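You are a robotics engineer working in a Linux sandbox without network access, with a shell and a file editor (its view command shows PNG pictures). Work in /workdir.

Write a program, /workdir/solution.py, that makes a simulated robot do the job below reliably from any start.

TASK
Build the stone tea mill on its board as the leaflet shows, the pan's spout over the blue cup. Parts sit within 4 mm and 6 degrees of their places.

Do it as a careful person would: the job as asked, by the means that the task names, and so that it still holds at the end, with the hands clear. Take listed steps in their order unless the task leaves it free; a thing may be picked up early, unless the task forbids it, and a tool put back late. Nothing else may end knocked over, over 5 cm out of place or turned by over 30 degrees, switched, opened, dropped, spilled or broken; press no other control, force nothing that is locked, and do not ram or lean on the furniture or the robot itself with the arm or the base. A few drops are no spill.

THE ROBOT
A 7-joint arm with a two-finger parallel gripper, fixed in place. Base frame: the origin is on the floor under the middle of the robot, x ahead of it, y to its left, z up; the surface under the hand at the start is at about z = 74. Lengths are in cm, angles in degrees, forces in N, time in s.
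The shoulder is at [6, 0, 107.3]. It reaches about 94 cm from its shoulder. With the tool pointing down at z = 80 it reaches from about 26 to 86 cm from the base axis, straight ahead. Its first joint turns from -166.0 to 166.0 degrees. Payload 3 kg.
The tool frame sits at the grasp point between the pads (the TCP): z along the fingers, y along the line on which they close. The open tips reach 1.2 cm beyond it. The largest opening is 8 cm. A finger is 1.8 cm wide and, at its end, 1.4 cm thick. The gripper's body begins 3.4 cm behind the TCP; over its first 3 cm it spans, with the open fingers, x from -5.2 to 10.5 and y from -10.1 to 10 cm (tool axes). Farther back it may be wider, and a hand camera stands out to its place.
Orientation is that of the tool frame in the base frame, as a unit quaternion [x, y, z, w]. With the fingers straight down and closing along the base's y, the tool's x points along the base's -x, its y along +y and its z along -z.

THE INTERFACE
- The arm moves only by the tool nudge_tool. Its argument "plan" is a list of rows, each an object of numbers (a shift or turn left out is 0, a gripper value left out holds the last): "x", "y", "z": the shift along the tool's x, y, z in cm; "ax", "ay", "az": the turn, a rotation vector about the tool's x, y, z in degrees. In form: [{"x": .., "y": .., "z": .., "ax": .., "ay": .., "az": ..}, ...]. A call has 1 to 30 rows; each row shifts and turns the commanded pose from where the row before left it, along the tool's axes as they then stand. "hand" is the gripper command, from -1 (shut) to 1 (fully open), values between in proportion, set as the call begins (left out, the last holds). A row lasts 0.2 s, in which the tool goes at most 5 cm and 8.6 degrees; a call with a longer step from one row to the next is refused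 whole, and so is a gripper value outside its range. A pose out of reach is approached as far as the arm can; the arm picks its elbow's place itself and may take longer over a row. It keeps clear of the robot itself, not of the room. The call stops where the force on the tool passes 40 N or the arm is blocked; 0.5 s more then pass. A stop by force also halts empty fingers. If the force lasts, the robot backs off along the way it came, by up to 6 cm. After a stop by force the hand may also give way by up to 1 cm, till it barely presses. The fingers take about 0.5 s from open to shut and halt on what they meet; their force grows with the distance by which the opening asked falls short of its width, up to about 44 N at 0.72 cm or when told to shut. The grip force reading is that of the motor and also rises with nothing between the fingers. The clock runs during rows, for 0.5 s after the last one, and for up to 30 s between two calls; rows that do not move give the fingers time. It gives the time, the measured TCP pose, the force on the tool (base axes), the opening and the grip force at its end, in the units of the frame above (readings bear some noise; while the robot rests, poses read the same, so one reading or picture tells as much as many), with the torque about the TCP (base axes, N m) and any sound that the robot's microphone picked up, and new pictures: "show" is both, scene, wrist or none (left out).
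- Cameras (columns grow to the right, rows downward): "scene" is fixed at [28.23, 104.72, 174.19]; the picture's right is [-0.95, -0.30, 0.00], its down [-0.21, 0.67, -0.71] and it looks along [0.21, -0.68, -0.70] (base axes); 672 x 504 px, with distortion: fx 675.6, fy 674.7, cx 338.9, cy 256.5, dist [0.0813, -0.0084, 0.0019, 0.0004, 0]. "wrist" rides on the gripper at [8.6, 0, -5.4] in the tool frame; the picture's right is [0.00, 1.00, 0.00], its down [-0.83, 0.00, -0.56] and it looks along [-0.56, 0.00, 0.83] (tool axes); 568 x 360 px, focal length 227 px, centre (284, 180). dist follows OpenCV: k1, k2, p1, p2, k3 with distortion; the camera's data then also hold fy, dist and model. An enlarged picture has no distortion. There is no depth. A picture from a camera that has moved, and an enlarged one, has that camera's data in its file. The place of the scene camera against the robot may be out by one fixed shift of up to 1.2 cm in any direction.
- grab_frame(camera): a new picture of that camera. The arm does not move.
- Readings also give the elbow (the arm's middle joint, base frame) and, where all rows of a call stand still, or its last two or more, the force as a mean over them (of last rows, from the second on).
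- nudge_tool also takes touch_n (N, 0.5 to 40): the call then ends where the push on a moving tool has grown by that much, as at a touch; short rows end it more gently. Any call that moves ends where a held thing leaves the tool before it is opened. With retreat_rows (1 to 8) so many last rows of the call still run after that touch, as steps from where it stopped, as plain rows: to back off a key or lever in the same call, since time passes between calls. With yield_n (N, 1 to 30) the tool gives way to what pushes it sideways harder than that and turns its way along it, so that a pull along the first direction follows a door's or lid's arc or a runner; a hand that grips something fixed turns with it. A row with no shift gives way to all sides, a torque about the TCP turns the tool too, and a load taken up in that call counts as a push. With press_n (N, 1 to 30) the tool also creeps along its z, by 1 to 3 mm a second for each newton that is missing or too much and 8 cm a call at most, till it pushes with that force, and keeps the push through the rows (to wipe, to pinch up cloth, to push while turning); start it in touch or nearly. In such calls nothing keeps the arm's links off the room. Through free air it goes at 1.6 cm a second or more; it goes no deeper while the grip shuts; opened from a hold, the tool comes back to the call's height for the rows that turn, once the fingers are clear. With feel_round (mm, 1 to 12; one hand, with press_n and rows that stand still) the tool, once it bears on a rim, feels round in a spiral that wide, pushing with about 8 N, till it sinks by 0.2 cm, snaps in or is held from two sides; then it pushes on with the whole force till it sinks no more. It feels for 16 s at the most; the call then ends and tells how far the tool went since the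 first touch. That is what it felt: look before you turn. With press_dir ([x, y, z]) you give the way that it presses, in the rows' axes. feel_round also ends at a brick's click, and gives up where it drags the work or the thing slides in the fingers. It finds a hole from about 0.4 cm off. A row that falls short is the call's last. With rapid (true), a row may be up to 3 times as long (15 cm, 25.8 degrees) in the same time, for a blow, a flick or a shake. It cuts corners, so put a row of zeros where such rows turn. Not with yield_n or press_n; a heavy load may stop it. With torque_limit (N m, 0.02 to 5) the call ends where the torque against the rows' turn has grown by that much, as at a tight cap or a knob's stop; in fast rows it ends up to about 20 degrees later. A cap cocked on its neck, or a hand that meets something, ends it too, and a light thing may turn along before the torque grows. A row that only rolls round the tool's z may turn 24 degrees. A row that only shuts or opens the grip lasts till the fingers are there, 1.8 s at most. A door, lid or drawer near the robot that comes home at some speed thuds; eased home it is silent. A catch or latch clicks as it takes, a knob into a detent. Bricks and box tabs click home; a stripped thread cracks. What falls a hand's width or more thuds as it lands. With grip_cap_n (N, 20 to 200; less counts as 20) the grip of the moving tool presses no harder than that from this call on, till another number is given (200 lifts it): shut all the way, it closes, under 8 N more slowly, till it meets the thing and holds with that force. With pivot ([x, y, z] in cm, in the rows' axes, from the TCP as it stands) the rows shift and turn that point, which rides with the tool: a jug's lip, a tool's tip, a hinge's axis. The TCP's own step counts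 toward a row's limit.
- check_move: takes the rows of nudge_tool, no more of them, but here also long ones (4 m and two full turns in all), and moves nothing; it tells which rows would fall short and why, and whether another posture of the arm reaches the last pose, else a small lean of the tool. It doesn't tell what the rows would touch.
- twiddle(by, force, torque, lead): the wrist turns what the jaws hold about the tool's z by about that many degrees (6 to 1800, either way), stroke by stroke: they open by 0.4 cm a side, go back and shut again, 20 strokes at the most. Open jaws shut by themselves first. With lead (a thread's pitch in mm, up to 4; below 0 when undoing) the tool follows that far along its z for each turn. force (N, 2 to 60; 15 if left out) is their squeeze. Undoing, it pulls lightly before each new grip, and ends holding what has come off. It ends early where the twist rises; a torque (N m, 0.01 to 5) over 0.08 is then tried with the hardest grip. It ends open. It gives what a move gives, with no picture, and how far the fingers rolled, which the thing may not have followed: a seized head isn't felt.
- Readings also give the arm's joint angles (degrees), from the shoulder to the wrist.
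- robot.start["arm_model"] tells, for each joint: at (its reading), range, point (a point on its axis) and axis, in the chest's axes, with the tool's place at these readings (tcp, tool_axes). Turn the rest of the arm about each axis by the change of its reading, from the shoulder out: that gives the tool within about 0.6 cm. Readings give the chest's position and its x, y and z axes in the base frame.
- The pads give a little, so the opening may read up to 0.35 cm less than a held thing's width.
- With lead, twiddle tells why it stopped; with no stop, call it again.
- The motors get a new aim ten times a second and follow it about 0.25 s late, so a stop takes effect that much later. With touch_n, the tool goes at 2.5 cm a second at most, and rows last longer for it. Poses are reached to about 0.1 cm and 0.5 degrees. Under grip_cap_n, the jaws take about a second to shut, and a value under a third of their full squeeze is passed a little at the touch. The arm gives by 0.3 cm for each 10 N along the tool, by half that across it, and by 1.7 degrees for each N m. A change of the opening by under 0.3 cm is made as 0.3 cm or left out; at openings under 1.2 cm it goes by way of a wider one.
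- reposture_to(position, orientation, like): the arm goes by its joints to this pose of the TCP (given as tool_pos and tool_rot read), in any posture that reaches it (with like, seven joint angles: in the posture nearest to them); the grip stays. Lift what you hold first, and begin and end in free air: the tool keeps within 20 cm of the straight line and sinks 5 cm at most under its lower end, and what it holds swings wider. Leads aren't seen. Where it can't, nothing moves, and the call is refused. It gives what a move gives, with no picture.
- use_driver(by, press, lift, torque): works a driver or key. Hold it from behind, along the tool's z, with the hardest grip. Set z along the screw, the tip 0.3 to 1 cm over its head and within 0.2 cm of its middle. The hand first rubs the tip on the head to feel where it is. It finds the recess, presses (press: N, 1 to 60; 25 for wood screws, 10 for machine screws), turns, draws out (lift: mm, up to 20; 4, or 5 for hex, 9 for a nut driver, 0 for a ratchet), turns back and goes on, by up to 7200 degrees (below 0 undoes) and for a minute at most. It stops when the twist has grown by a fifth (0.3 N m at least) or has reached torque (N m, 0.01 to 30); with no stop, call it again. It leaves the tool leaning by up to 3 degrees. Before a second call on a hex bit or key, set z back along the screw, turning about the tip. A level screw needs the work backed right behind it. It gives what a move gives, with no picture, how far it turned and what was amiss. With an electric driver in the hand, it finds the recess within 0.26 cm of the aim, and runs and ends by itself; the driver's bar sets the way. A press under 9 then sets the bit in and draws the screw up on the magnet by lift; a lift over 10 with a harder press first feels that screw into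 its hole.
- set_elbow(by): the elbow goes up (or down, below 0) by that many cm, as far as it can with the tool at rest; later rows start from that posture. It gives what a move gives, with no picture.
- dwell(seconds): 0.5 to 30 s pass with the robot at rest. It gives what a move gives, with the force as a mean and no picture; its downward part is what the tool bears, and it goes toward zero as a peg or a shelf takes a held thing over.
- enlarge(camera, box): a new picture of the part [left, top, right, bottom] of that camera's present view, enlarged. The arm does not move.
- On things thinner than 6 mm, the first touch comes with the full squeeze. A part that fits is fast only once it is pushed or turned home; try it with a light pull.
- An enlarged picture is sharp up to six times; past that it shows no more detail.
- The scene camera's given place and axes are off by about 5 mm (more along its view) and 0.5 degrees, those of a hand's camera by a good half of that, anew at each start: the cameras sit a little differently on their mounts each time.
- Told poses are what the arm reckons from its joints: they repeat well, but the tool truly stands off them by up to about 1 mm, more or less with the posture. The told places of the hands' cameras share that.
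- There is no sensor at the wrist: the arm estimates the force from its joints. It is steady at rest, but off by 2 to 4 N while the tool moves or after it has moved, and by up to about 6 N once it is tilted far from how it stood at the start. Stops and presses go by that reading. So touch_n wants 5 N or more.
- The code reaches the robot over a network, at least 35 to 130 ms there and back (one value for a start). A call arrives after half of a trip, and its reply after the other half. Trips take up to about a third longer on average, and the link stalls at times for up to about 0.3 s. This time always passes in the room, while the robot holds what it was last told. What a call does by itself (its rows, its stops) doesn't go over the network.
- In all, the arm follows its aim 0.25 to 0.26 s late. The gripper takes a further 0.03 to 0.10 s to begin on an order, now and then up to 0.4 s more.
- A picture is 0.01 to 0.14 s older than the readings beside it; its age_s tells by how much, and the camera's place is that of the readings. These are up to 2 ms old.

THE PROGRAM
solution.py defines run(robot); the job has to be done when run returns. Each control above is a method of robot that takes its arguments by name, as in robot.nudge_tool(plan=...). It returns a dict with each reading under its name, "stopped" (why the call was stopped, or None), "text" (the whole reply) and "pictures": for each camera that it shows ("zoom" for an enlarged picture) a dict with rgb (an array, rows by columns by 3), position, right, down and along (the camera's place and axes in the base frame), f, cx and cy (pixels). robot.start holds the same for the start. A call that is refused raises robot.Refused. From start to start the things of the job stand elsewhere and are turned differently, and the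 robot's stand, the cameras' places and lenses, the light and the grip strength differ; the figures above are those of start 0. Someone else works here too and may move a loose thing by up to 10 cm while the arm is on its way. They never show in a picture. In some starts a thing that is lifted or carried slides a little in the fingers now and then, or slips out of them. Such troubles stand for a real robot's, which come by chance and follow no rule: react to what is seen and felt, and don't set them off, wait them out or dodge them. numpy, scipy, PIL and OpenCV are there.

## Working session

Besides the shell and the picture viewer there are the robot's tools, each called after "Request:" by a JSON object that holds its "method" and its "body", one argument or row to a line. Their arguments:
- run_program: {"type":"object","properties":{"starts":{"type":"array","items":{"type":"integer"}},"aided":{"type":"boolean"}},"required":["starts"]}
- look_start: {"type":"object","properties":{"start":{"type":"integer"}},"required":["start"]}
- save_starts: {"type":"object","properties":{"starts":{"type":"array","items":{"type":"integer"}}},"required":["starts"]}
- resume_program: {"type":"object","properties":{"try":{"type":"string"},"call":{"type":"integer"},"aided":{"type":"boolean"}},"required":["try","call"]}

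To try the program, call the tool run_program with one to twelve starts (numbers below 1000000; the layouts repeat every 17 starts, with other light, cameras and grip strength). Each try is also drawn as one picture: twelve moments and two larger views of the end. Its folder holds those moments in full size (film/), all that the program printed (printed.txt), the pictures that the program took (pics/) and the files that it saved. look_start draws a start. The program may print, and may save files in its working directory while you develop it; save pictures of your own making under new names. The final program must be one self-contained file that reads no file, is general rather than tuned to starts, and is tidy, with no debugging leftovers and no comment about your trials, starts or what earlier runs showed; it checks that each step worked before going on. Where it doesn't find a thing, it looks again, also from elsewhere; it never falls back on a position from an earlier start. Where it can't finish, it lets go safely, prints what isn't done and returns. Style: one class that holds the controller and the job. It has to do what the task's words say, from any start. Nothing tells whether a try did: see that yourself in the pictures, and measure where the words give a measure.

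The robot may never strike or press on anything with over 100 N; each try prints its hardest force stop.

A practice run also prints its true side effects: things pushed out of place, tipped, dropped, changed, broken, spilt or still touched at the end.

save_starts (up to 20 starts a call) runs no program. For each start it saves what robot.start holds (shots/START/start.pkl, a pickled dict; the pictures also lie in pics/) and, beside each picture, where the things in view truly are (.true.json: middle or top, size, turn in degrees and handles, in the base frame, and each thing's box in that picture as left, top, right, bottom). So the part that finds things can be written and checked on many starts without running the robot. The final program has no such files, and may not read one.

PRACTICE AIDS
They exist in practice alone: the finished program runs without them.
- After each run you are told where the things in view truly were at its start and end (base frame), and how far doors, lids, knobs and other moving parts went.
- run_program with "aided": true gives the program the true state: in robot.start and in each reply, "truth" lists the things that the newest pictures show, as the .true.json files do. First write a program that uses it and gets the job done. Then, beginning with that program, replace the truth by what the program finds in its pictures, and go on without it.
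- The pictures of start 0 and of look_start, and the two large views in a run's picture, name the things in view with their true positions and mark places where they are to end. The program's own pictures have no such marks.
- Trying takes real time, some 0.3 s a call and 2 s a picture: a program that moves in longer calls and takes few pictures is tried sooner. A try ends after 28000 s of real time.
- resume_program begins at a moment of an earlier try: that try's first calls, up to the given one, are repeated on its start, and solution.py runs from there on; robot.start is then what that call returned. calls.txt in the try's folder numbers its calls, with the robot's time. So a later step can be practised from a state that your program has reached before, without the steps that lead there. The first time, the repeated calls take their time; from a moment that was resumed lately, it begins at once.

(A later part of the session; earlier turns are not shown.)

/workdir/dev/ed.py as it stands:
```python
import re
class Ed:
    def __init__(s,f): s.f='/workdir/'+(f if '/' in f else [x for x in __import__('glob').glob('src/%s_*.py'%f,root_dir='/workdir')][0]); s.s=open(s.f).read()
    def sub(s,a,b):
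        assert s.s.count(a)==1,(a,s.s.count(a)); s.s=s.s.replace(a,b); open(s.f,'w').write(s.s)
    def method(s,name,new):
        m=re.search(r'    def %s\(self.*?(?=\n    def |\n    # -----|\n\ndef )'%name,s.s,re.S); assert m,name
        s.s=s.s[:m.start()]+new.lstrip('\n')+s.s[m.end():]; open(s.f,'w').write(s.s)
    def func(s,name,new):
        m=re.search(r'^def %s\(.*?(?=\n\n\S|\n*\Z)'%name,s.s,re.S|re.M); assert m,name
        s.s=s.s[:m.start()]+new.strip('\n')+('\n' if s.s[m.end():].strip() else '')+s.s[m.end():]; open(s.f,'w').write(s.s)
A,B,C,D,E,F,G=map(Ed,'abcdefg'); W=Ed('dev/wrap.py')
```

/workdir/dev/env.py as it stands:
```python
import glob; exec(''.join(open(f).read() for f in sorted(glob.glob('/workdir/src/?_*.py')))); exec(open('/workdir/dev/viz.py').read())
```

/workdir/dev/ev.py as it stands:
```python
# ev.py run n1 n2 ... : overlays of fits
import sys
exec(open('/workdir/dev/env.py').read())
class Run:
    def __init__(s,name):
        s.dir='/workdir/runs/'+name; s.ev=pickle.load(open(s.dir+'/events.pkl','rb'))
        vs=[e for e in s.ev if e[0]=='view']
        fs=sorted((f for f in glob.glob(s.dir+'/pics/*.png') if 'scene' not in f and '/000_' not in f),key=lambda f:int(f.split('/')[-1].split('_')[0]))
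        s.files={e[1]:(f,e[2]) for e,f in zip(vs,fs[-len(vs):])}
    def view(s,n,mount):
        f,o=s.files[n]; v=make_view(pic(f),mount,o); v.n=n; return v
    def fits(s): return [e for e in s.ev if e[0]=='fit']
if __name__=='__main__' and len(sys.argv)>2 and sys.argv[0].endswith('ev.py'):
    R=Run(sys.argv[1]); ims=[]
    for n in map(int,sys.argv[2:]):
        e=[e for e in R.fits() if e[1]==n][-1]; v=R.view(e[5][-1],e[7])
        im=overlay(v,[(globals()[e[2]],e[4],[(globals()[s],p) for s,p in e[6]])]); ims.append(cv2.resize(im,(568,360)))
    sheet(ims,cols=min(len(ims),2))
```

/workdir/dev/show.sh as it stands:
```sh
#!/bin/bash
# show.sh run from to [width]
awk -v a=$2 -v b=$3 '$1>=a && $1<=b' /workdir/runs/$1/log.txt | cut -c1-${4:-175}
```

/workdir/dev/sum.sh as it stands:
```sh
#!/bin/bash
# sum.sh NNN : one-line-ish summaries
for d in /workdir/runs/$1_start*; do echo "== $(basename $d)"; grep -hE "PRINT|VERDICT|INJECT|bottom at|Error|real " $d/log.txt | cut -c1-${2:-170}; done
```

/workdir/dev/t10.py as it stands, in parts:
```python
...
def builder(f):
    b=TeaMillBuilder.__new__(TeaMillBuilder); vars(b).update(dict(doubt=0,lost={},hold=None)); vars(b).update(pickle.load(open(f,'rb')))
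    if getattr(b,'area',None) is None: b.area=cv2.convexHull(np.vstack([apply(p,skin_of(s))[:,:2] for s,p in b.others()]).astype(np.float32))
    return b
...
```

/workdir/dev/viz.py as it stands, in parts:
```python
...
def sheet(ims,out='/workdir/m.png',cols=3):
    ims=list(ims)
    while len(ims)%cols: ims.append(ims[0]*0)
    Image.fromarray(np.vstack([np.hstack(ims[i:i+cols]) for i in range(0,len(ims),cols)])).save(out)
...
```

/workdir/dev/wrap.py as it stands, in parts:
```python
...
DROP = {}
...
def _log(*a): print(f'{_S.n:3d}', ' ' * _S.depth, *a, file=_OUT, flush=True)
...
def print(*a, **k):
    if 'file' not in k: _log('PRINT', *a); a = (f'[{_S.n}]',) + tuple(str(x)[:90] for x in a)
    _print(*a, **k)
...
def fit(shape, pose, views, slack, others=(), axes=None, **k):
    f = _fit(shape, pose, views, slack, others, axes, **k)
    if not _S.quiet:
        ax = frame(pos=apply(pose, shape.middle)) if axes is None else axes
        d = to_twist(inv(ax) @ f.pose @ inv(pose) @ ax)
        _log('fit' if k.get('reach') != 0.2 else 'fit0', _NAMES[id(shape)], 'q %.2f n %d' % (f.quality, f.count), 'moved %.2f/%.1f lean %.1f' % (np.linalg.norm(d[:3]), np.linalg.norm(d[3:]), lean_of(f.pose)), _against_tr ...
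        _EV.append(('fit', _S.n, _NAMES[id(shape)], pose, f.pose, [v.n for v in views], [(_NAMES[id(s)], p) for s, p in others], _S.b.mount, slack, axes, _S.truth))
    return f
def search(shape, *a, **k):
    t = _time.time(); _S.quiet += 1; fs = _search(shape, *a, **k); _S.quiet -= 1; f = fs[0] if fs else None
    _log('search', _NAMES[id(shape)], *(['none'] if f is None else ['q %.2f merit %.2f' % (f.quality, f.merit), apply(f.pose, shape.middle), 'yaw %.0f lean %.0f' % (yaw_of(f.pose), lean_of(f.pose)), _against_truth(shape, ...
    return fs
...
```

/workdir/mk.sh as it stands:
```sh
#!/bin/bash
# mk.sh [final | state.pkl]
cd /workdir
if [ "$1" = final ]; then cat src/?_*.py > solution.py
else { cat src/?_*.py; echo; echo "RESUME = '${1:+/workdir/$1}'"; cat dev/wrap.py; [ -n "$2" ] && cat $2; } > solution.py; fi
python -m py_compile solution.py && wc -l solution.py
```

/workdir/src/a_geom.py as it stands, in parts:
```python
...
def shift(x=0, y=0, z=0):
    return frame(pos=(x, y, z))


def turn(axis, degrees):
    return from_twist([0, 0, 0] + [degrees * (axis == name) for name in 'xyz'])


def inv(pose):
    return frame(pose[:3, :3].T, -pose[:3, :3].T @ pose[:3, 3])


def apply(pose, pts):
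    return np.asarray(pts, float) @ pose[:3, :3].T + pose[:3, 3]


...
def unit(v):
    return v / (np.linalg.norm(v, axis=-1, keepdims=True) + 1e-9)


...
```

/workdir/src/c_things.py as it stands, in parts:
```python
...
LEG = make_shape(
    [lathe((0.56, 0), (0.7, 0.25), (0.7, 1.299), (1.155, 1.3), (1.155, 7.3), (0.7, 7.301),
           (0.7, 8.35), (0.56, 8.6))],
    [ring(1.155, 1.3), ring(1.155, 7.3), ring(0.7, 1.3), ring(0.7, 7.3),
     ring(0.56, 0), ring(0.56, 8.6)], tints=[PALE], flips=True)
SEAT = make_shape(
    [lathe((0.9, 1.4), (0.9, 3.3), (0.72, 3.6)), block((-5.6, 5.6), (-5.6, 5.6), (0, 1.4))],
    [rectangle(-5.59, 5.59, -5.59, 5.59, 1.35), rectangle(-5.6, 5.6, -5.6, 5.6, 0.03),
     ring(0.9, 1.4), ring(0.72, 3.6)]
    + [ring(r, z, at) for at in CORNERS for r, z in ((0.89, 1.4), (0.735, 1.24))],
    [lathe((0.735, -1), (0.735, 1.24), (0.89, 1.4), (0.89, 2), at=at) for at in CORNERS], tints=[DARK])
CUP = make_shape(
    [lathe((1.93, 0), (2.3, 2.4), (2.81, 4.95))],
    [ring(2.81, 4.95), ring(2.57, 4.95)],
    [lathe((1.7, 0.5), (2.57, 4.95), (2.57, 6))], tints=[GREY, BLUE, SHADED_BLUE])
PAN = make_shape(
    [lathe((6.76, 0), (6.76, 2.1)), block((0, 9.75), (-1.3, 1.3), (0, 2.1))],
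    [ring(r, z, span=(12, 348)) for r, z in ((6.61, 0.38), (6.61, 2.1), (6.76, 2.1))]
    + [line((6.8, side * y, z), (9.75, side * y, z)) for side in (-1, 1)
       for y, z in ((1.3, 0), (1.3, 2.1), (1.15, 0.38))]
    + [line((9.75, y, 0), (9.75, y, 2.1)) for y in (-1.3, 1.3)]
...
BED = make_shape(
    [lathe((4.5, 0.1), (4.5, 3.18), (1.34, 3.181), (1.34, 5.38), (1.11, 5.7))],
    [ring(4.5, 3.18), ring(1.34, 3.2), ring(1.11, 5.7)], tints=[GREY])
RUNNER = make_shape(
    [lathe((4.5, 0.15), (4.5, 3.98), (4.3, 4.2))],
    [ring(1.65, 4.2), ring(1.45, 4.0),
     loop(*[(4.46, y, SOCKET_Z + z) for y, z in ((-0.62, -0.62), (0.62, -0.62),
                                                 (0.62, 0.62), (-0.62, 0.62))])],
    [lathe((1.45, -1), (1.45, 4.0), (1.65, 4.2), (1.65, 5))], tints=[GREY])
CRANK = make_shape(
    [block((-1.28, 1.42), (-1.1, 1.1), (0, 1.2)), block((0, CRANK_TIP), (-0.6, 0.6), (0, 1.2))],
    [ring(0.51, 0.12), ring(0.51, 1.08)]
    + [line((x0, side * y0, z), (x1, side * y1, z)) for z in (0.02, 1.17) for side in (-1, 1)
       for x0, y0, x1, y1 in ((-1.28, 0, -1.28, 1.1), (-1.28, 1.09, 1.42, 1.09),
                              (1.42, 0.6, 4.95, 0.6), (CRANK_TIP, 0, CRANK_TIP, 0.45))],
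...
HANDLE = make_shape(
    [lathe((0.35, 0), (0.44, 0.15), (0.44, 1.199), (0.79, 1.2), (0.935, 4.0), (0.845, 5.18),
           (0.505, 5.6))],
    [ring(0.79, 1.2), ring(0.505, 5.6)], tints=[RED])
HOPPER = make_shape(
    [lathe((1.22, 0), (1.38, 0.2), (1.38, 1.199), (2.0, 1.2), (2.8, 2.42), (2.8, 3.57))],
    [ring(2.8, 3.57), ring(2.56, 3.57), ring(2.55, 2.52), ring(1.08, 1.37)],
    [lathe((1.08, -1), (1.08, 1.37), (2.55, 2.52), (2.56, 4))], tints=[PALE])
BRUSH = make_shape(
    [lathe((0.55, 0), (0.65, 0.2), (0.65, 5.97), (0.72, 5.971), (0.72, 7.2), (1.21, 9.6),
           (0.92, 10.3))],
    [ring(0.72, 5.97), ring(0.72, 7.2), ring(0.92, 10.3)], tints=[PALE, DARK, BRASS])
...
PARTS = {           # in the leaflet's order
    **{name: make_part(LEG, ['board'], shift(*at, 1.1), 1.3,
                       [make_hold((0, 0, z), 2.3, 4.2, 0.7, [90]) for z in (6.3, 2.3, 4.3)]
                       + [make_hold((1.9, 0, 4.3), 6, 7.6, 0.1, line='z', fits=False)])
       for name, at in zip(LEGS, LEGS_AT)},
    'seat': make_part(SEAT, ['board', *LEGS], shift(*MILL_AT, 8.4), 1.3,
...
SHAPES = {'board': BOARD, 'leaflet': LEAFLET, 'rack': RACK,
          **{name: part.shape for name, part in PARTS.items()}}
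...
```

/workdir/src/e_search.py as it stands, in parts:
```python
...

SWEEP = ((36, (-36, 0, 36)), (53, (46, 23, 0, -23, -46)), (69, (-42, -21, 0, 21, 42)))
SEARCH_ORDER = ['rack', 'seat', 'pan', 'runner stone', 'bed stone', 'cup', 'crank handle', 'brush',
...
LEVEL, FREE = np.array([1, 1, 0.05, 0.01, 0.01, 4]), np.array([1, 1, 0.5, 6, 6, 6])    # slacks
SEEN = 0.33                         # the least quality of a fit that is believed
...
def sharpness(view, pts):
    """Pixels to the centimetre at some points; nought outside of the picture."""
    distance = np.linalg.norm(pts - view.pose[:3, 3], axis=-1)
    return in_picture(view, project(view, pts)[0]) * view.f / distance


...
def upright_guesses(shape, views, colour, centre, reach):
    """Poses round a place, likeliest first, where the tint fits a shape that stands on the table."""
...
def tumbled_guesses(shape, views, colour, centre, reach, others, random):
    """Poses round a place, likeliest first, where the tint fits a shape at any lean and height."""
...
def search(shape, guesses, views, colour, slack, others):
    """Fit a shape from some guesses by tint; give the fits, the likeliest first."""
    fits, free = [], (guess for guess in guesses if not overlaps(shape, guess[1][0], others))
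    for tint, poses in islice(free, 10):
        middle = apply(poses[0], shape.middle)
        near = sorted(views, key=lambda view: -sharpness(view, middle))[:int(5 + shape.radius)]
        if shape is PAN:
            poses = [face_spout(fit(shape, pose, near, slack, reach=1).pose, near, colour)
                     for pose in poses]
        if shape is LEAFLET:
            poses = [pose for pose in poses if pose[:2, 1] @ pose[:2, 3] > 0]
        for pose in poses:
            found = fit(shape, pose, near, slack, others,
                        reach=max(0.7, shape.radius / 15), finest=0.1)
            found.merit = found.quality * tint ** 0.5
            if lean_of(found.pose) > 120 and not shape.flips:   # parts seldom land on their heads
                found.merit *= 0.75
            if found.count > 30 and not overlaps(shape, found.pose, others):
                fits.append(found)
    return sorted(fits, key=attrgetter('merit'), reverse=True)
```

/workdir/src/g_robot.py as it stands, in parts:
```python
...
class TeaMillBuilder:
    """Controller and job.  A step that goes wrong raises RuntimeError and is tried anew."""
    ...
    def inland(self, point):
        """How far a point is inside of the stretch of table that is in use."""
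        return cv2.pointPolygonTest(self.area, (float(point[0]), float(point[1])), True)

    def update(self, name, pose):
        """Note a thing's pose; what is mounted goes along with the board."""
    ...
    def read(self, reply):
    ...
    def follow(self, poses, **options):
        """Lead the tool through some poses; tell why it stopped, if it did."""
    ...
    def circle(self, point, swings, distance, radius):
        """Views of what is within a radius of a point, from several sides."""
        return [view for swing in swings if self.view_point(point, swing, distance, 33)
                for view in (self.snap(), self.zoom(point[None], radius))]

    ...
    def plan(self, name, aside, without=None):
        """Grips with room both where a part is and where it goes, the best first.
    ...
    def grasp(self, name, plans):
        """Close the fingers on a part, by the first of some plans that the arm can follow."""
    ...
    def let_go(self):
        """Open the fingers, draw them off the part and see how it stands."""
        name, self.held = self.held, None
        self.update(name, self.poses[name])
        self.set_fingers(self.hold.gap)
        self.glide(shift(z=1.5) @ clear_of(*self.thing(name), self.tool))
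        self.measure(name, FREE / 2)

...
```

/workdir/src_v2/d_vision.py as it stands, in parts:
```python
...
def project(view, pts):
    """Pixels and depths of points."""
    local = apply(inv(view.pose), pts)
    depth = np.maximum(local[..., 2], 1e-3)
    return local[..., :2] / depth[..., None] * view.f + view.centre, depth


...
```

```bash
cd /workdir && python - <<'E'
exec(open('dev/ed.py').read())
E.sub("found.merit = found.quality * tint ** 0.5","found.merit = found.quality * tint ** 0.5 * min(found.count / 350, 1)")
E.sub("if found.count > 30 and not overlaps","if not overlaps")
E.sub("(36, (-36, 0, 36))","(33, (-58, -30, -2, 26))")
E
cat > dev/t18.py <<'E'
# recall of the search for lost parts on recorded reviews
exec(open('/workdir/dev/ev.py').read().split("if __name__")[0]); import os,time
exec(open('/workdir/dev/t10.py').read().split("if __name__")[0].split('import sys')[1])
cv2.setNumThreads(1)
if os.environ.get('X'): exec(open(os.environ['X']).read())
TRUE={'mill leg':LEG,'powder cup':CUP,'mill seat':SEAT,'copper pan':PAN,'bed stone':BED,'runner stone':RUNNER,'crank arm':CRANK,'crank handle':HANDLE,'hopper':HOPPER,'mill brush':BRUSH}
for run in sys.argv[1:]:
    R=Run(run); T=[e for e in R.ev if e[0]=='tumbled']
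    if not T: continue
    b=builder(sorted(glob.glob(R.dir+'/state_*.pkl'))[0])
    for k,e in enumerate(T):
        if len(e)<9: continue
        _,n,name,vs,centre,poses,colour,mount,truth=e; b.poses=poses; sh=SHAPES[name]
        tr=[x for x in truth if TRUE.get(x['name']) is sh and np.linalg.norm((x['centre']-centre)[:2])<21 and not any(SHAPES[o] is sh and np.linalg.norm(apply(p,sh.middle)-x['centre'])<1 for o,p in poses.items())]
        if not tr: continue
        views=[R.view(v,mount) for v in vs]; t=time.time(); tried=[]
        for f in b.sightings(name,views,centre,22):
            if all(np.linalg.norm(f.middle-o.middle)>4 for o in tried): tried.append(f)
        d=[min(np.linalg.norm(f.middle-x['centre']) for x in tr) for f in tried]
        rank=next((i for i,x in enumerate(d) if x<3),-1)
        print(run,k,n,name,'dist %.0f tilt %d'%(np.linalg.norm((tr[0]['centre']-centre)[:2]),tr[0]['tilt']),'RANK',rank,['%.2f'%f.quality for f in tried],'%.0fs'%(time.time()-t),flush=True)
E
cat > dev/x2.py <<'E'
def sightings(self, name, views, centre, reach):
        shape, others, fits = SHAPES[name], self.others(name), []
        for guesses in (upright_guesses(shape, views, self.colour, centre, reach),
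                        tumbled_guesses(shape, views, self.colour, centre, reach, others, self.random)):
            for found in search(shape, guesses, views, self.colour, 2 * FREE, others)[:6]:
                fits.append(found)
        for found in sorted(fits, key=attrgetter('merit'), reverse=True):
            found = fit(shape, found.pose, views, FREE, others, reach=0.3)
            found.middle = apply(found.pose, shape.middle)
            if found.quality > 0.75 * SEEN and self.inland(found.middle) > -15:
                yield found
TeaMillBuilder.sightings=sightings
E
export OMP_NUM_THREADS=1 OPENBLAS_NUM_THREADS=1; L=$(cd runs; ls -d 019_* 02[03]_*)
(python dev/t18.py $L > dev/r_old.txt 2>&1 &) ; X=dev/x2.py timeout 570 python dev/t18.py $L > dev/r_new.txt 2>&1; paste <(cut -c5- dev/r_old.txt) <(sed 's/.*RANK//' dev/r_new.txt) | tr -d "'"
```

```text
start3 0 219 cup dist 1 tilt 0 RANK 0 [0.59] 5s	 0 [0.58] 7s
start3 1 280 pan dist 10 tilt 0 RANK 0 [0.50] 10s	 0 [0.50] 15s
start3 2 348 bed stone dist 6 tilt 0 RANK 0 [0.72] 3s	 0 [0.72] 6s
start3 3 440 crank arm dist 1 tilt 0 RANK 0 [0.64] 3s	 0 [0.64, 0.31] 5s
start16 0 177 leg 4 dist 0 tilt 0 RANK 0 [0.58] 5s	 0 [0.58] 6s
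start4 0 130 leg 2 dist 5 tilt 31 RANK -1 [] 4s	 -1 [] 6s
start4 1 151 leg 2 dist 5 tilt 29 RANK -1 [] 3s	 -1 [] 5s
start4 2 151 leg 4 dist 21 tilt 0 RANK 0 [0.33] 3s	 0 [0.33] 5s
start4 3 183 leg 2 dist 5 tilt 26 RANK -1 [] 4s	 -1 [] 6s
start4 4 183 leg 4 dist 5 tilt 26 RANK -1 [0.30] 4s	 -1 [0.30] 6s
start4 5 231 crank arm dist 17 tilt 0 RANK 0 [0.41] 3s	 0 [0.41, 0.30] 5s
start4 6 288 leg 2 dist 5 tilt 26 RANK -1 [0.37] 2s	 -1 [0.37] 4s
start4 8 332 leg 2 dist 15 tilt 90 RANK -1 [] 3s	 -1 [] 5s
start4 9 332 leg 4 dist 15 tilt 90 RANK -1 [] 3s	 -1 [] 5s
start4 10 353 leg 2 dist 5 tilt 23 RANK -1 [] 3s	 -1 [] 4s
start4 11 353 leg 4 dist 5 tilt 23 RANK -1 [] 3s	 -1 [] 4s
start4 12 374 leg 2 dist 5 tilt 23 RANK -1 [] 3s	 -1 [] 5s
start4 13 374 leg 4 dist 5 tilt 23 RANK -1 [] 3s	 -1 [] 4s
start4 14 395 leg 2 dist 16 tilt 90 RANK 0 [0.46, 0.29] 3s	 0 [0.46, 0.29] 5s
start4 15 407 leg 4 dist 16 tilt 90 RANK 0 [0.47] 3s	 0 [0.47] 5s
start4 16 441 leg 2 dist 8 tilt 19 RANK -1 [] 3s	 -1 [] 5s
start4 17 461 leg 2 dist 5 tilt 20 RANK -1 [] 5s	 -1 [] 6s
start4 18 482 leg 2 dist 5 tilt 19 RANK -1 [0.28] 4s	 -1 [0.28] 6s
start4 19 514 leg 2 dist 5 tilt 19 RANK -1 [] 5s	 -1 [] 7s
start4 20 533 leg 2 dist 11 tilt 81 RANK -1 [] 3s	 -1 [] 4s
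start4 21 553 leg 2 dist 10 tilt 90 RANK -1 [0.56] 2s	 -1 [0.56] 5s
start4 22 608 leg 2 dist 1 tilt 90 RANK 0 [0.49] 5s	 0 [0.49] 7s
start4 23 653 leg 2 dist 5 tilt 102 RANK 0 [0.54] 4s	 0 [0.54] 6s
start4 24 665 hopper dist 4 tilt 58 RANK 0 [0.55] 5s	 0 [0.55] 8s
start9 0 338 pan dist 10 tilt 0 RANK 0 [0.51] 11s	 0 [0.51] 19s
start26 0 248 pan dist 4 tilt 11 RANK 0 [0.46] 12s	 0 [0.47] 17s
start26 1 377 crank arm dist 1 tilt 0 RANK 0 [0.58] 4s	 0 [0.58] 6s
start26 2 449 crank arm dist 1 tilt 0 RANK 0 [0.48] 4s	 0 [0.49, 0.26] 5s
start26 3 548 hopper dist 2 tilt 0 RANK 0 [0.62] 5s	 0 [0.62] 9s
start27 0 109 leg 1 dist 1 tilt 90 RANK 0 [0.46] 5s	 0 [0.46] 7s
start27 1 296 cup dist 5 tilt 0 RANK 0 [0.46] 5s	 0 [0.46] 7s
start27 2 367 pan dist 4 tilt 0 RANK 0 [0.45] 12s	 0 [0.45] 18s
start27 3 525 crank handle dist 5 tilt 87 RANK 0 [0.55] 4s	 0 [0.55] 5s
start29 0 132 leg 2 dist 8 tilt 90 RANK 0 [0.52] 6s	 0 [0.52, 0.51] 7s
start29 1 209 brush dist 0 tilt 0 RANK -1 [] 5s	 0 [0.58] 7s
start29 16 419 brush dist 10 tilt 0 RANK -1 [0.35] 3s	 0 [0.54, 0.35] 5s
start29 17 443 leg 3 dist 17 tilt 90 RANK 0 [0.49] 4s	 0 [0.49] 6s
start29 18 480 brush dist 7 tilt 0 RANK -1 [] 4s	 0 [0.54] 7s
start29 19 507 brush dist 7 tilt 0 RANK -1 [] 5s	 0 [0.54] 7s
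start29 20 532 brush dist 7 tilt 0 RANK -1 [] 4s	 0 [0.54] 7s
start29 21 557 brush dist 7 tilt 0 RANK -1 [] 5s	 0 [0.56] 7s
start29 22 582 brush dist 7 tilt 0 RANK -1 [] 4s	 0 [0.58] 7s
start29 23 607 brush dist 7 tilt 0 RANK -1 [] 4s	 0 [0.56] 7s
start29 24 632 brush dist 7 tilt 0 RANK -1 [] 4s	 0 [0.56] 6s
start29 25 657 brush dist 7 tilt 0 RANK -1 [] 4s	 0 [0.51] 7s
start29 26 682 brush dist 7 tilt 0 RANK -1 [] 5s	 0 [0.56] 7s
start29 27 707 brush dist 7 tilt 0 RANK -1 [] 5s	 0 [0.54] 7s
start30 0 109 leg 1 dist 4 tilt 0 RANK 0 [0.56] 5s	 0 [0.56] 7s
start30 1 182 leg 2 dist 3 tilt 0 RANK 0 [0.57] 4s	 0 [0.57] 6s
start30 2 350 pan dist 0 tilt 0 RANK 0 [0.53] 11s	 0 [0.54] 17s
start30 3 470 crank arm dist 7 tilt 180 RANK 0 [0.68] 3s	 0 [0.68, 0.32] 5s
start30 4 542 crank handle dist 2 tilt 87 RANK 0 [0.59] 4s	 0 [0.59] 5s
start30 5 638 brush dist 5 tilt 87 RANK 0 [0.61] 5s	 0 [0.61] 7s
start30 6 670 brush dist 5 tilt 87 RANK 0 [0.60, 0.29] 5s	 0 [0.60, 0.29] 7s
start30 7 691 brush dist 1 tilt 87 RANK -1 [] 5s	 -1 [] 8s
start31 0 131 leg 2 dist 3 tilt 90 RANK 0 [0.43] 5s	 0 [0.43] 7s
start31 1 222 leg 3 dist 4 tilt 90 RANK 0 [0.53] 5s	 0 [0.53] 8s
start31 2 234 crank arm dist 5 tilt 0 RANK 0 [0.60] 4s	 0 [0.60] 6s
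start31 3 345 seat dist 1 tilt 37 RANK -1 [] 4s	 -1 [] 6s
start31 4 557 crank handle dist 3 tilt 0 RANK 0 [0.56] 4s	 0 [0.56] 5s
start31 5 627 hopper dist 2 tilt 0 RANK 0 [0.67] 5s	 0 [0.67] 9s
start32 0 151 leg 3 dist 4 tilt 90 RANK 0 [0.51] 5s	 0 [0.51] 7s
start32 1 224 leg 4 dist 10 tilt 90 RANK 0 [0.51] 5s	 0 [0.51, 0.26] 7s
start32 2 385 runner stone dist 8 tilt 0 RANK 0 [0.58] 5s	 0 [0.58] 7s
start32 3 459 crank arm dist 6 tilt 180 RANK 0 [0.55] 4s	 0 [0.55] 6s
start32 4 531 crank handle dist 4 tilt 0 RANK 0 [0.59] 4s	 0 [0.59] 5s
start32 5 601 hopper dist 12 tilt 180 RANK 0 [0.52] 5s	 0 [0.52] 8s
```

```bash
cd /workdir && python - <<'E'
exec(open('dev/ed.py').read())
G.method('sightings','''
    def sightings(self, name, views, centre, reach):
        """Fits of a part that may stand or lie anyhow near a place, the likeliest first."""
        shape, others = SHAPES[name], self.others(name)
        upright = upright_guesses(shape, views, self.colour, centre, reach)
        tumbled = tumbled_guesses(shape, views, self.colour, centre, reach, others, self.random)
        fits = [found for guesses in (upright, tumbled)
                for found in search(shape, guesses, views, self.colour, 2 * FREE, others)[:6]]
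        for found in sorted(fits, key=attrgetter('merit'), reverse=True):
            found = fit(shape, found.pose, views, FREE, others, reach=0.3)
            found.middle = apply(found.pose, shape.middle)
            if found.quality > 0.75 * SEEN and self.inland(found.middle) > -15:
                yield found
''')
E
cat > dev/t19.py <<'E'
# t19.py run:k ... : two views of the k-th search, with the true place marked
exec(open('/workdir/dev/ev.py').read().split("if __name__")[0])
TRUE={'mill leg':LEG,'powder cup':CUP,'mill seat':SEAT,'copper pan':PAN,'bed stone':BED,'runner stone':RUNNER,'crank arm':CRANK,'crank handle':HANDLE,'hopper':HOPPER,'mill brush':BRUSH}
ims=[]
for a in sys.argv[1:]:
    run,k=a.split(':'); R=Run(run); _,n,name,vs,centre,poses,colour,mount,truth=[e for e in R.ev if e[0]=='tumbled'][int(k)]; sh=SHAPES[name]
    tr=[x for x in truth if TRUE.get(x['name']) is sh and np.linalg.norm((x['centre']-centre)[:2])<21 and not any(SHAPES[o] is sh and np.linalg.norm(apply(p,sh.middle)-x['centre'])<1 for o,p in poses.items())]
    print(a,n,len(vs),[(x['centre'],x['tilt']) for x in tr]); c=np.array(tr[0]['centre'])
    V=sorted([R.view(v,mount) for v in vs],key=lambda v:-sharpness(v,c))[:3]
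    for v in V:
        px,d=project(v,c); h=11*v.f/d; s=160/h
        im=cv2.warpAffine(cv2.imread(R.files[v.n][0])[...,::-1],np.array([[s,0,160-s*px[0]],[0,s,130-s*px[1]]]),(320,260),flags=cv2.INTER_CUBIC); cv2.circle(im,(160,130),3,(0,255,0),1); cv2.putText(im,a[4:],(5,20),0,.6,(255,255,0),2); ims.append(im)
sheet(ims,cols=3)
E
python dev/t19.py 020_start4:0 020_start4:8 023_start30:7 023_start31:3
```

```text
020_start4:0 130 10 [([17.0, 51.5, 89.8], 31)]
020_start4:8 332 10 [([38.8, 60.2, 75.2], 90), ([28.1, 65.9, 87.3], 23)]
023_start30:7 691 10 [([37.2, 23.6, 75.0], 87)]
023_start31:3 345 10 [([5.1, 49.2, 78.8], 37)]
```

View /workdir/m.png

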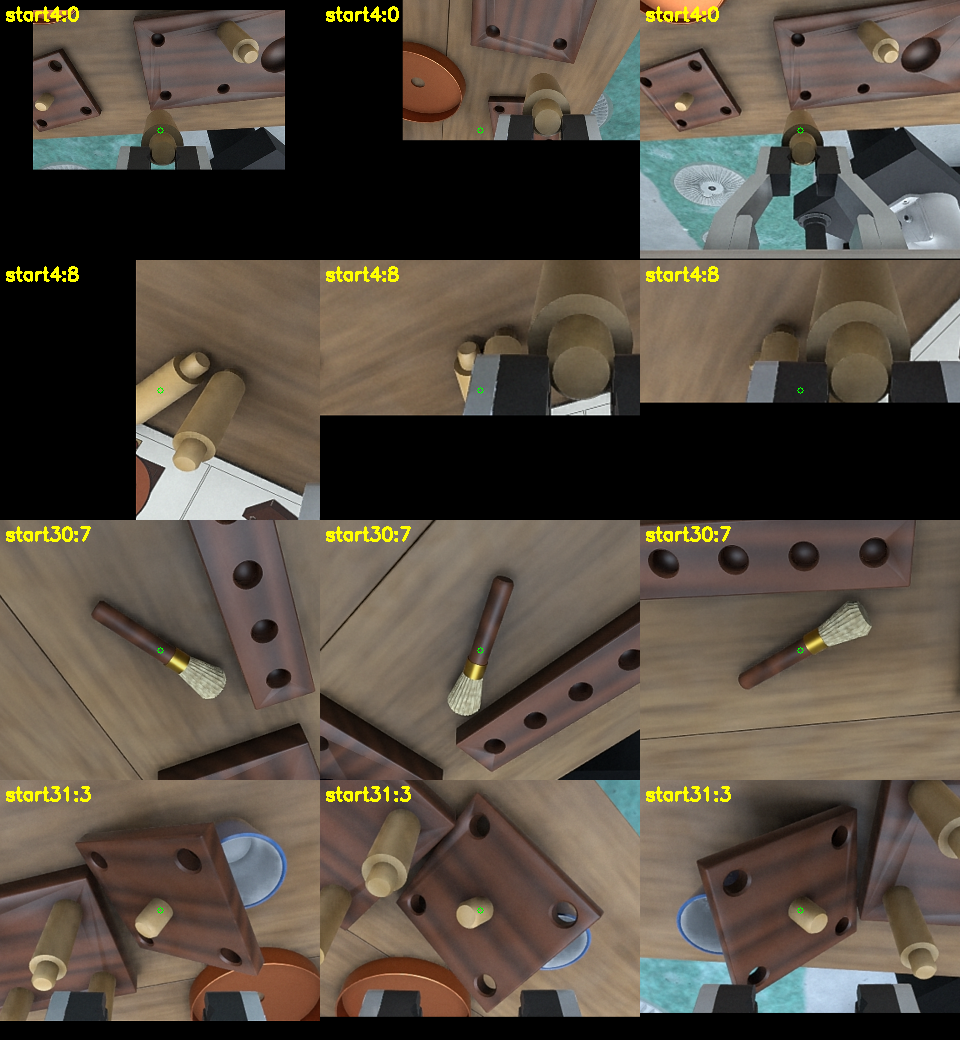

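```bash
cd /workdir && cat > dev/inj_b.py <<'E'

DROP.update({name: 0.3 for name in PARTS}); DROP.update({'hopper': 0.7, 'cup': 0.7, 'crank arm': 0.6, 'brush': 0.6})
_check = TeaMillBuilder.check
def _skewing(s):
    if not getattr(_S, 'skewed', 0):
        _S.skewed = 1; a = _S.rng.choice([-25, -8, 8, 25]); _log('INJECT crank turned', a)
        s.grasp('crank handle', s.plan('crank handle', False))
        axis, start = shift(*s.poses['runner stone'][:3, 3]), s.tool
        s.follow([axis @ turn('z', x) @ inv(axis) @ start for x in np.linspace(0, a, 21)[1:]], touch_n=12)
        if abs(a) > 10:
            for name in ('runner stone', 'crank arm'): s.poses[name] = s.tool @ inv(start) @ s.poses[name]
        s.let_go()
    return _check(s)
TeaMillBuilder.check = _skewing
_work = TeaMillBuilder.work_on
def _shifting(s, name):
    if not hasattr(_S, 'when'): _S.when = _S.rng.choice(['leg 1', 'leg 2', 'leg 3', 'seat', 'cup', 'none', 'none', 'none'])
    if name == _S.when:
        _S.when = None; d = 6 * unit(_S.rng.normal(size=2)); _log('INJECT board belief', d)
        s.update('board', shift(*d) @ s.poses['board'])
    return _work(s, name)
TeaMillBuilder.work_on = _shifting
E
./mk.sh "" dev/inj_b.py
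```

```text
1680 solution.py
```

Request:
{"method": "run_program", "body": {
  "starts": [29,28],
  "aided": true
}}

```text
start 29: the program ran to its end; ended at 1609 s after 1278 calls; force stops 1, the hardest at 62 N; side effects: none; picture: runs/025_start29/film.png
truly, at the start (base frame, cm): mill leg middle [37.6, 51.8, 78.3], turned 155.0 degrees; mill leg middle [33.5, 46.8, 78.3], turned 62.0 degrees; mill leg middle [28.9, 44.8, 78.3], turned 166.0 degrees; mill leg middle [39.4, 28.8, 78.3], turned 29.0 degrees; powder cup middle [-6.3, 55.8, 76.5], turned -20.0 degrees; mill seat middle [25.4, 57.2, 75.8], turned -107.0 degrees; copper pan middle [6.8, 67.2, 75.1], turned 68.0 degrees; runner stone middle [52.8, 32.1, 76.1], turned -37.0 degrees; crank arm middle [33.1, 33.6, 74.6], turned 111.0 degrees; crank handle middle [39.9, 39.4, 76.8], turned 8.0 degrees; hopper middle [44.1, 23.4, 75.8], turned -56.0 degrees; mill brush middle [40.9, 7.8, 79.7], turned -42.0 degrees; mill board middle [16.4, 43.7, 75.2], turned -45.0 degrees; peg rack middle [33.5, 14.5, 75.0], turned -42.0 degrees; leaflet middle [45.8, 65.1, 87.3], turned -46.0 degrees
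truly, at the end (base frame, cm): mill leg middle [6.7, 47.7, 79.4], turned 169.0 degrees; mill leg middle [18.0, 47.7, 79.4], turned -137.0 degrees; mill leg middle [12.3, 42.0, 79.4], turned 6.0 degrees; powder cup middle [20.0, 40.1, 77.4], turned 142.0 degrees; mill seat middle [12.4, 47.7, 84.2], turned -45.0 degrees; copper pan middle [13.5, 46.8, 84.9], turned -45.0 degrees; bed stone middle [12.4, 47.8, 87.0], turned -17.0 degrees; runner stone middle [12.5, 47.9, 89.5], turned -135.0 degrees; crank arm middle [8.4, 43.9, 89.3], turned -135.0 degrees; crank handle middle [7.0, 42.5, 91.4], turned -15.0 degrees; hopper middle [12.5, 47.9, 92.2], turned 41.0 degrees; mill brush middle [37.4, 17.4, 75.0], turned -112.0 degrees; mill board middle [16.4, 43.6, 75.2], turned -45.0 degrees
[117] leg 2: it slipped out of the fingers
[298] cup: the board is not where it was
[418] runner stone: the runner stone is not where it was
[594] hopper: it slipped out of the fingers
[667] brush: it slipped out of the fingers
[873] brush: no grip is within reach
[1276] Not done: gave up on brush. Not mounted: brush.

start 28: the program ran to its end; ended at 1247 s after 1045 calls; force stops 0; side effects: none; picture: runs/025_start28/film.png
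truly, at the start (base frame, cm): mill leg middle [50.4, -31.4, 78.3], turned -180.0 degrees; mill leg middle [56.9, -34.0, 78.3], turned -151.0 degrees; mill leg middle [38.6, -4.3, 78.3], turned -127.0 degrees; mill leg middle [16.7, -28.0, 78.3], turned -142.0 degrees; powder cup middle [78.1, -9.4, 76.5], turned 42.0 degrees; mill seat middle [57.0, 2.1, 75.8], turned -76.0 degrees; copper pan middle [65.5, -18.2, 75.1], turned -136.0 degrees; bed stone middle [70.2, 18.6, 76.9], turned -10.0 degrees; runner stone middle [34.8, -34.7, 76.1], turned -142.0 degrees; crank arm middle [36.6, -55.5, 74.6], turned 46.0 degrees; crank handle middle [16.9, -35.5, 77.6], turned -142.0 degrees; hopper middle [21.9, -43.2, 75.8], turned -136.0 degrees; mill brush middle [13.8, -37.9, 79.7], turned -142.0 degrees; mill board middle [43.7, -16.4, 75.2], turned -135.0 degrees; peg rack middle [21.7, -31.8, 75.0], turned -142.0 degrees
truly, at the end (base frame, cm): mill leg middle [47.7, -6.7, 79.4], turned -74.0 degrees; mill leg middle [42.1, -12.3, 79.4], turned -137.0 degrees; mill leg middle [53.4, -12.4, 79.4], turned -140.0 degrees; mill leg middle [47.8, -18.0, 79.4], turned -104.0 degrees; powder cup middle [66.0, -17.9, 76.9], turned 52.0 degrees; mill seat middle [47.8, -12.4, 84.2], turned -135.0 degrees; copper pan middle [65.5, -18.2, 75.1], turned -136.0 degrees; bed stone middle [70.2, 18.6, 76.9], turned -10.0 degrees; runner stone middle [34.8, -34.7, 76.1], turned -142.0 degrees; crank arm middle [36.6, -55.5, 74.6], turned 46.0 degrees; crank handle middle [16.9, -35.5, 77.6], turned -142.0 degrees; hopper middle [21.9, -43.2, 75.8], turned -136.0 degrees; mill brush middle [13.8, -37.9, 79.7], turned -142.0 degrees; mill board middle [43.7, -16.4, 75.2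], turned -135.0 degrees
[94] leg 1: it slipped out of the fingers
[236] seat: the board is not where it was
[301] cup: it slipped out of the fingers
[654] cup: no grip is within reach
[1043] Not done: gave up on cup. Not mounted: cup, pan, bed stone, runner stone, crank arm, crank
```

```bash
cd /workdir; dev/sum.sh 025 160; dev/show.sh 025_start29 640 900 150 | grep -v fit0 | grep -vE "fit (BOARD|LEAF|RACK|HOPPER|HANDLE|CRANK|RUNNER|PAN|CUP|LEG)" | head -70
```

```text
== 025_start28
 91    INJECT drop leg 1 row 12 of 20
 94    bottom at 4.0 inland 14.1
 94  PRINT leg 1: it slipped out of the fingers
221  INJECT board belief [5.18 3.03]
236  PRINT seat: the board is not where it was
298    INJECT drop cup row 9 of 31
301    bottom at 1.9 inland 15.8
301  PRINT cup: it slipped out of the fingers
654  PRINT cup: no grip is within reach
1043  PRINT Not done: gave up on cup. Not mounted: cup, pan, bed stone, runner stone, crank arm, crank handle, hopper, brush.
1045  VERDICT 13 max 49.95 ['powder 25.96 y0 t0', 'copper 21.71 y-1 t0', 'bed 39.54 y0 t0', 'runner 29.12 y83 t0', 'arm 49.95 y-89 t0', 'handle 40.75 y0 t0', 'h
1045  real 1044 s mount [ 0.2  -0.32 -0.24 -0.28  0.12 -0.05]
== 025_start29
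114    INJECT drop leg 2 row 8 of 22
117    bottom at 3.0 inland 23.2
117  PRINT leg 2: it slipped out of the fingers
283  INJECT board belief [5.59 2.18]
298  PRINT cup: the board is not where it was
301   INJECT drop cup row 2 of 19
304   bottom at 10.9 inland 14.9
418  PRINT runner stone: the runner stone is not where it was
497    INJECT drop crank arm row 35 of 38
591    INJECT drop hopper row 10 of 36
594    bottom at 2.0 inland 21.0
594  PRINT hopper: it slipped out of the fingers
664    INJECT drop brush row 5 of 22
667    bottom at 2.0 inland 5.4
667  PRINT brush: it slipped out of the fingers
873  PRINT brush: no grip is within reach
1276  PRINT Not done: gave up on brush. Not mounted: brush.
1278  VERDICT 13 max 25.22 ['runner 0.29 y0 t0', 'arm 0.26 y0 t2', 'handle 0.3 y0 t2', 'hopper 0.29 y0 t0', 'brush 25.22 y0 t87', 'leg 0.04 y0 t180']
1278  real 1366 s mount [ 0.07 -0.07 -0.2  -0.26 -0.02 -0.19]
640   insert hopper t=801
648    nudge 4 {'touch_n': 6} pos [12.5  47.91 95.01] F [ 1.3  0.8 -1. ] w 5.56 25.7 
649    nudge 7 {'touch_n': 6} pos [12.46 47.93 93.53] F [ 0.2 -0.4 -0.2] w 5.56 26.2 stopped in row 7: the force on the tool changed by as much a
650   nudge 1 {'hand': 0.8, 'grip_cap_n': 200} pos [12.46 47.92 93.52] F [ 0.7  0.4 -1.4] w 7.26 0.2 
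652  work_on brush t=816
652   grasp brush t=816
654    nudge 1 {'hand': -0.05, 'grip_cap_n': 200} pos [12.42 47.87 97.45] F [ 1.   0.3 -0.7] w 3.86 0.1 
657    fit BRUSH q 0.57 n 179 moved 0.05/0.0 lean 0.0 | vs truth [ 0.03  0.07 -0.01] tilt 0
658    nudge 3 {'touch_n': 8} pos [41.03  7.89 86.82] F [ 0.9  0.8 -0.8] w 3.86 0.1 
659    nudge 10 {'touch_n': 8} pos [41.01  7.85 81.83] F [ 1.1  0.2 -1.7] w 3.86 0.0 
660    fit BRUSH q 0.65 n 143 moved 0.07/0.0 lean 0.0 | vs truth [-0.02  0.06  0.02] tilt 0
661    nudge 1 {'hand': -1.0, 'grip_cap_n': 200} pos [40.99  7.85 81.83] F [ 1.1  0.2 -1.7] w 1.59 43.8 
661    hold (0, 0, 7.3) polar [13. 36. 82. 27.  0.  0.] j1 17
663   fit BRUSH q 0.68 n 154 moved 0.08/0.2 lean 0.2 | vs truth [-0.15  0.02  0.07] tilt 0
663   insert brush t=830
664    INJECT drop brush row 5 of 22
666    nudge 2 {'hand': -0.3} pos [41.74 18.75 83.2 ] F [ 0.2  0.7 -1.2] w 2.78 0.1 
667    bottom at 2.0 inland 5.4
667  PRINT brush: it slipped out of the fingers
667  set_down t=834
667  review [41.62 18.65 81.15] t=834
687   find_tumbled brush [41.62 18.65 75.12] t=852
687    search BRUSH q 0.13 merit 0.06 [32.42 16.68 80.16] yaw 8 lean 8 | vs truth [-4.98 -0.72  5.16] tilt 87 2s
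687    search BRUSH q 0.28 merit 0.19 [27.67 17.83 75.65] yaw -60 lean 92 | vs truth [-9.73  0.43  0.65] tilt 87 4s
687    fit BRUSH q 0.23 n 460 moved 0.42/3.4 lean 95.3 | vs truth [-10.03   0.72   0.59] tilt 87
687    fit BRUSH q 0.24 n 725 moved 0.16/4.2 lean 96.5 | vs truth [-8.2   2.82  0.68] tilt 87
687    fit BRUSH q 0.23 n 744 moved 0.21/5.4 lean 96.6 | vs truth [-8.19  2.82  0.69] tilt 87
687    fit BRUSH q 0.14 n 792 moved 0.20/1.0 lean 91.1 | vs truth [-9.58  0.39  0.76] tilt 87
687    fit BRUSH q 0.13 n 1265 moved 0.02/0.4 lean 86.1 | vs truth [-7.92  2.59  1.12] tilt 87
687    fit BRUSH q 0.14 n 1279 moved 0.04/0.3 lean 86.0 | vs truth [-7.92  2.59  1.12] tilt 87
687    fit BRUSH q 0.08 n 1315 moved 0.14/1.6 lean 9.2 | vs truth [-5.03 -0.75  5.03] tilt 87
687    fit BRUSH q 0.10 n 539 moved 0.04/0.4 lean 7.3 | vs truth [-14.     3.63   3.47] tilt 87
687    fit BRUSH q 0.06 n 1392 moved 0.02/2.2 lean 4.5 | vs truth [-4.81 -0.51  4.01] tilt 87
687    fit BRUSH q 0.05 n 1563 moved 0.11/1.0 lean 8.8 | vs truth [-4.57  4.4   4.49] tilt 87
687    fit BRUSH q 0.17 n 292 moved 0.03/0.2 lean 13.3 | vs truth [-8.48 16.26  3.73] tilt 87
687    fit BRUSH q 0.09 n 384 moved 0.01/0.2 lean 7.5 | vs truth [ 12.14 -19.26   4.97] tilt 87
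687   mounted 12 lost ['brush']
687  seek brush t=852
687   review [41.62 18.65 81.15] t=852
708    find_tumbled brush [41.62 18.65 75.12] t=880
708     search BRUSH q 0.13 merit 0.06 [32.4  16.69 80.11] yaw 2 lean 7 | vs truth [-5.   -0.71  5.11] tilt 87 2s
708     search BRUSH q 0.22 merit 0.17 [30.36 19.19 76.06] yaw 160 lean 86 | vs truth [-7.04  1.79  1.06] tilt 87 4s
708     fit BRUSH q 0.16 n 1079 moved 0.04/0.2 lean 86.0 | vs truth [-7.03  1.76  1.09] tilt 87
708     fit BRUSH q 0.09 n 994 moved 0.30/6.0 lean 82.1 | vs truth [ 4.11 -8.13  0.82] tilt 87
708     fit BRUSH q 0.12 n 1368 moved 0.21/1.8 lean 86.8 | vs truth [-1.59 -3.21  1.1 ] tilt 87
708     fit BRUSH q 0.12 n 1182 moved 0.50/7.5 lean 80.3 | vs truth [-7.79  2.53  0.67] tilt 87
708     fit BRUSH q 0.10 n 1590 moved 0.06/0.6 lean 76.4 | vs truth [-1.96 -3.03  1.65] tilt 87
708     fit BRUSH q 0.10 n 1702 moved 0.03/1.0 lean 94.5 | vs truth [-0.91 -3.93  1.92] tilt 87
708     fit BRUSH q 0.09 n 1320 moved 0.14/2.0 lean 8.2 | vs truth [-5.09 -0.69  5.01] tilt 87
708     fit BRUSH q 0.10 n 527 moved 0.06/0.6 lean 6.7 | vs truth [-13.95   3.6    3.47] tilt 87
708     fit BRUSH q 0.09 n 556 moved 0.04/2.9 lean 2.1 | vs truth [-5.   14.04  3.92] tilt 87
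708     fit BRUSH q 0.07 n 1367 moved 0.15/4.1 lean 6.1 | vs truth [-4.88 -0.58  3.88] tilt 87
708     fit BRUSH q 0.04 n 1564 moved 0.04/0.4 lean 8.1 | vs truth [-4.62  4.32  4.46] tilt 87
708     fit BRUSH q 0.04 n 1553 moved 0.03/0.1 lean 8.0 | vs truth [-4.67  4.27  4.47] tilt 87
708    mounted 12 lost ['brush']
708   review [45.73 25.49 74.  ] t=880
729    find_tumbled brush [45.73 25.49 75.12] t=908
729     search BRUSH q 0.21 merit 0.08 [54.85 44.   78.56] yaw -8 lean 12 | vs truth [17.45 26.6   3.56] tilt 87 1s
729     search BRUSH q 0.65 merit 0.46 [37.36 17.46 74.94] yaw -49 lean 86 | vs truth [-0.04  0.06 -0.06] tilt 87 3s
729     fit BRUSH q 0.57 n 1543 moved 0.00/4.9 lean 86.6 | vs truth [-0.04  0.06 -0.06] tilt 87
741     search BRUSH q 0.18 merit 0.09 [39.02 15.75 80.4 ] yaw 12 lean 9 | vs truth [ 1.62 -1.65  5.4 ] tilt 87 1s
741     search BRUSH q 0.32 merit 0.23 [30.12 19.37 75.89] yaw 42 lean 91 | vs truth [-7.28  1.97  0.89] tilt 87 2s
741     fit BRUSH q 0.23 n 655 moved 0.19/0.6 lean 90.2 | vs truth [-7.42  2.09  0.92] tilt 87
741     fit BRUSH q 0.19 n 573 moved 0.48/4.0 lean 93.1 | vs truth [-1.74 -6.71  0.81] tilt 87
741     fit BRUSH q 0.16 n 482 moved 0.09/1.6 lean 91.1 | vs truth [-8.24  2.69  0.88] tilt 87
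741     fit BRUSH q 0.16 n 922 moved 0.05/0.5 lean 80.5 | vs truth [-6.64  1.48  1.25] tilt 87
741     fit BRUSH q 0.21 n 636 moved 0.72/2.2 lean 97.7 | vs truth [-7.92  2.59  1.01] tilt 87
741     fit BRUSH q 0.13 n 726 moved 0.07/0.4 lean 86.7 | vs truth [-8.16  2.82  0.83] tilt 87
741     fit BRUSH q 0.08 n 939 moved 0.15/4.8 lean 11.6 | vs truth [ 1.57 -1.7   5.53] tilt 87
741     fit BRUSH q 0.11 n 1056 moved 0.17/2.1 lean 6.5 | vs truth [ 1.04 -1.11  3.5 ] tilt 87
```

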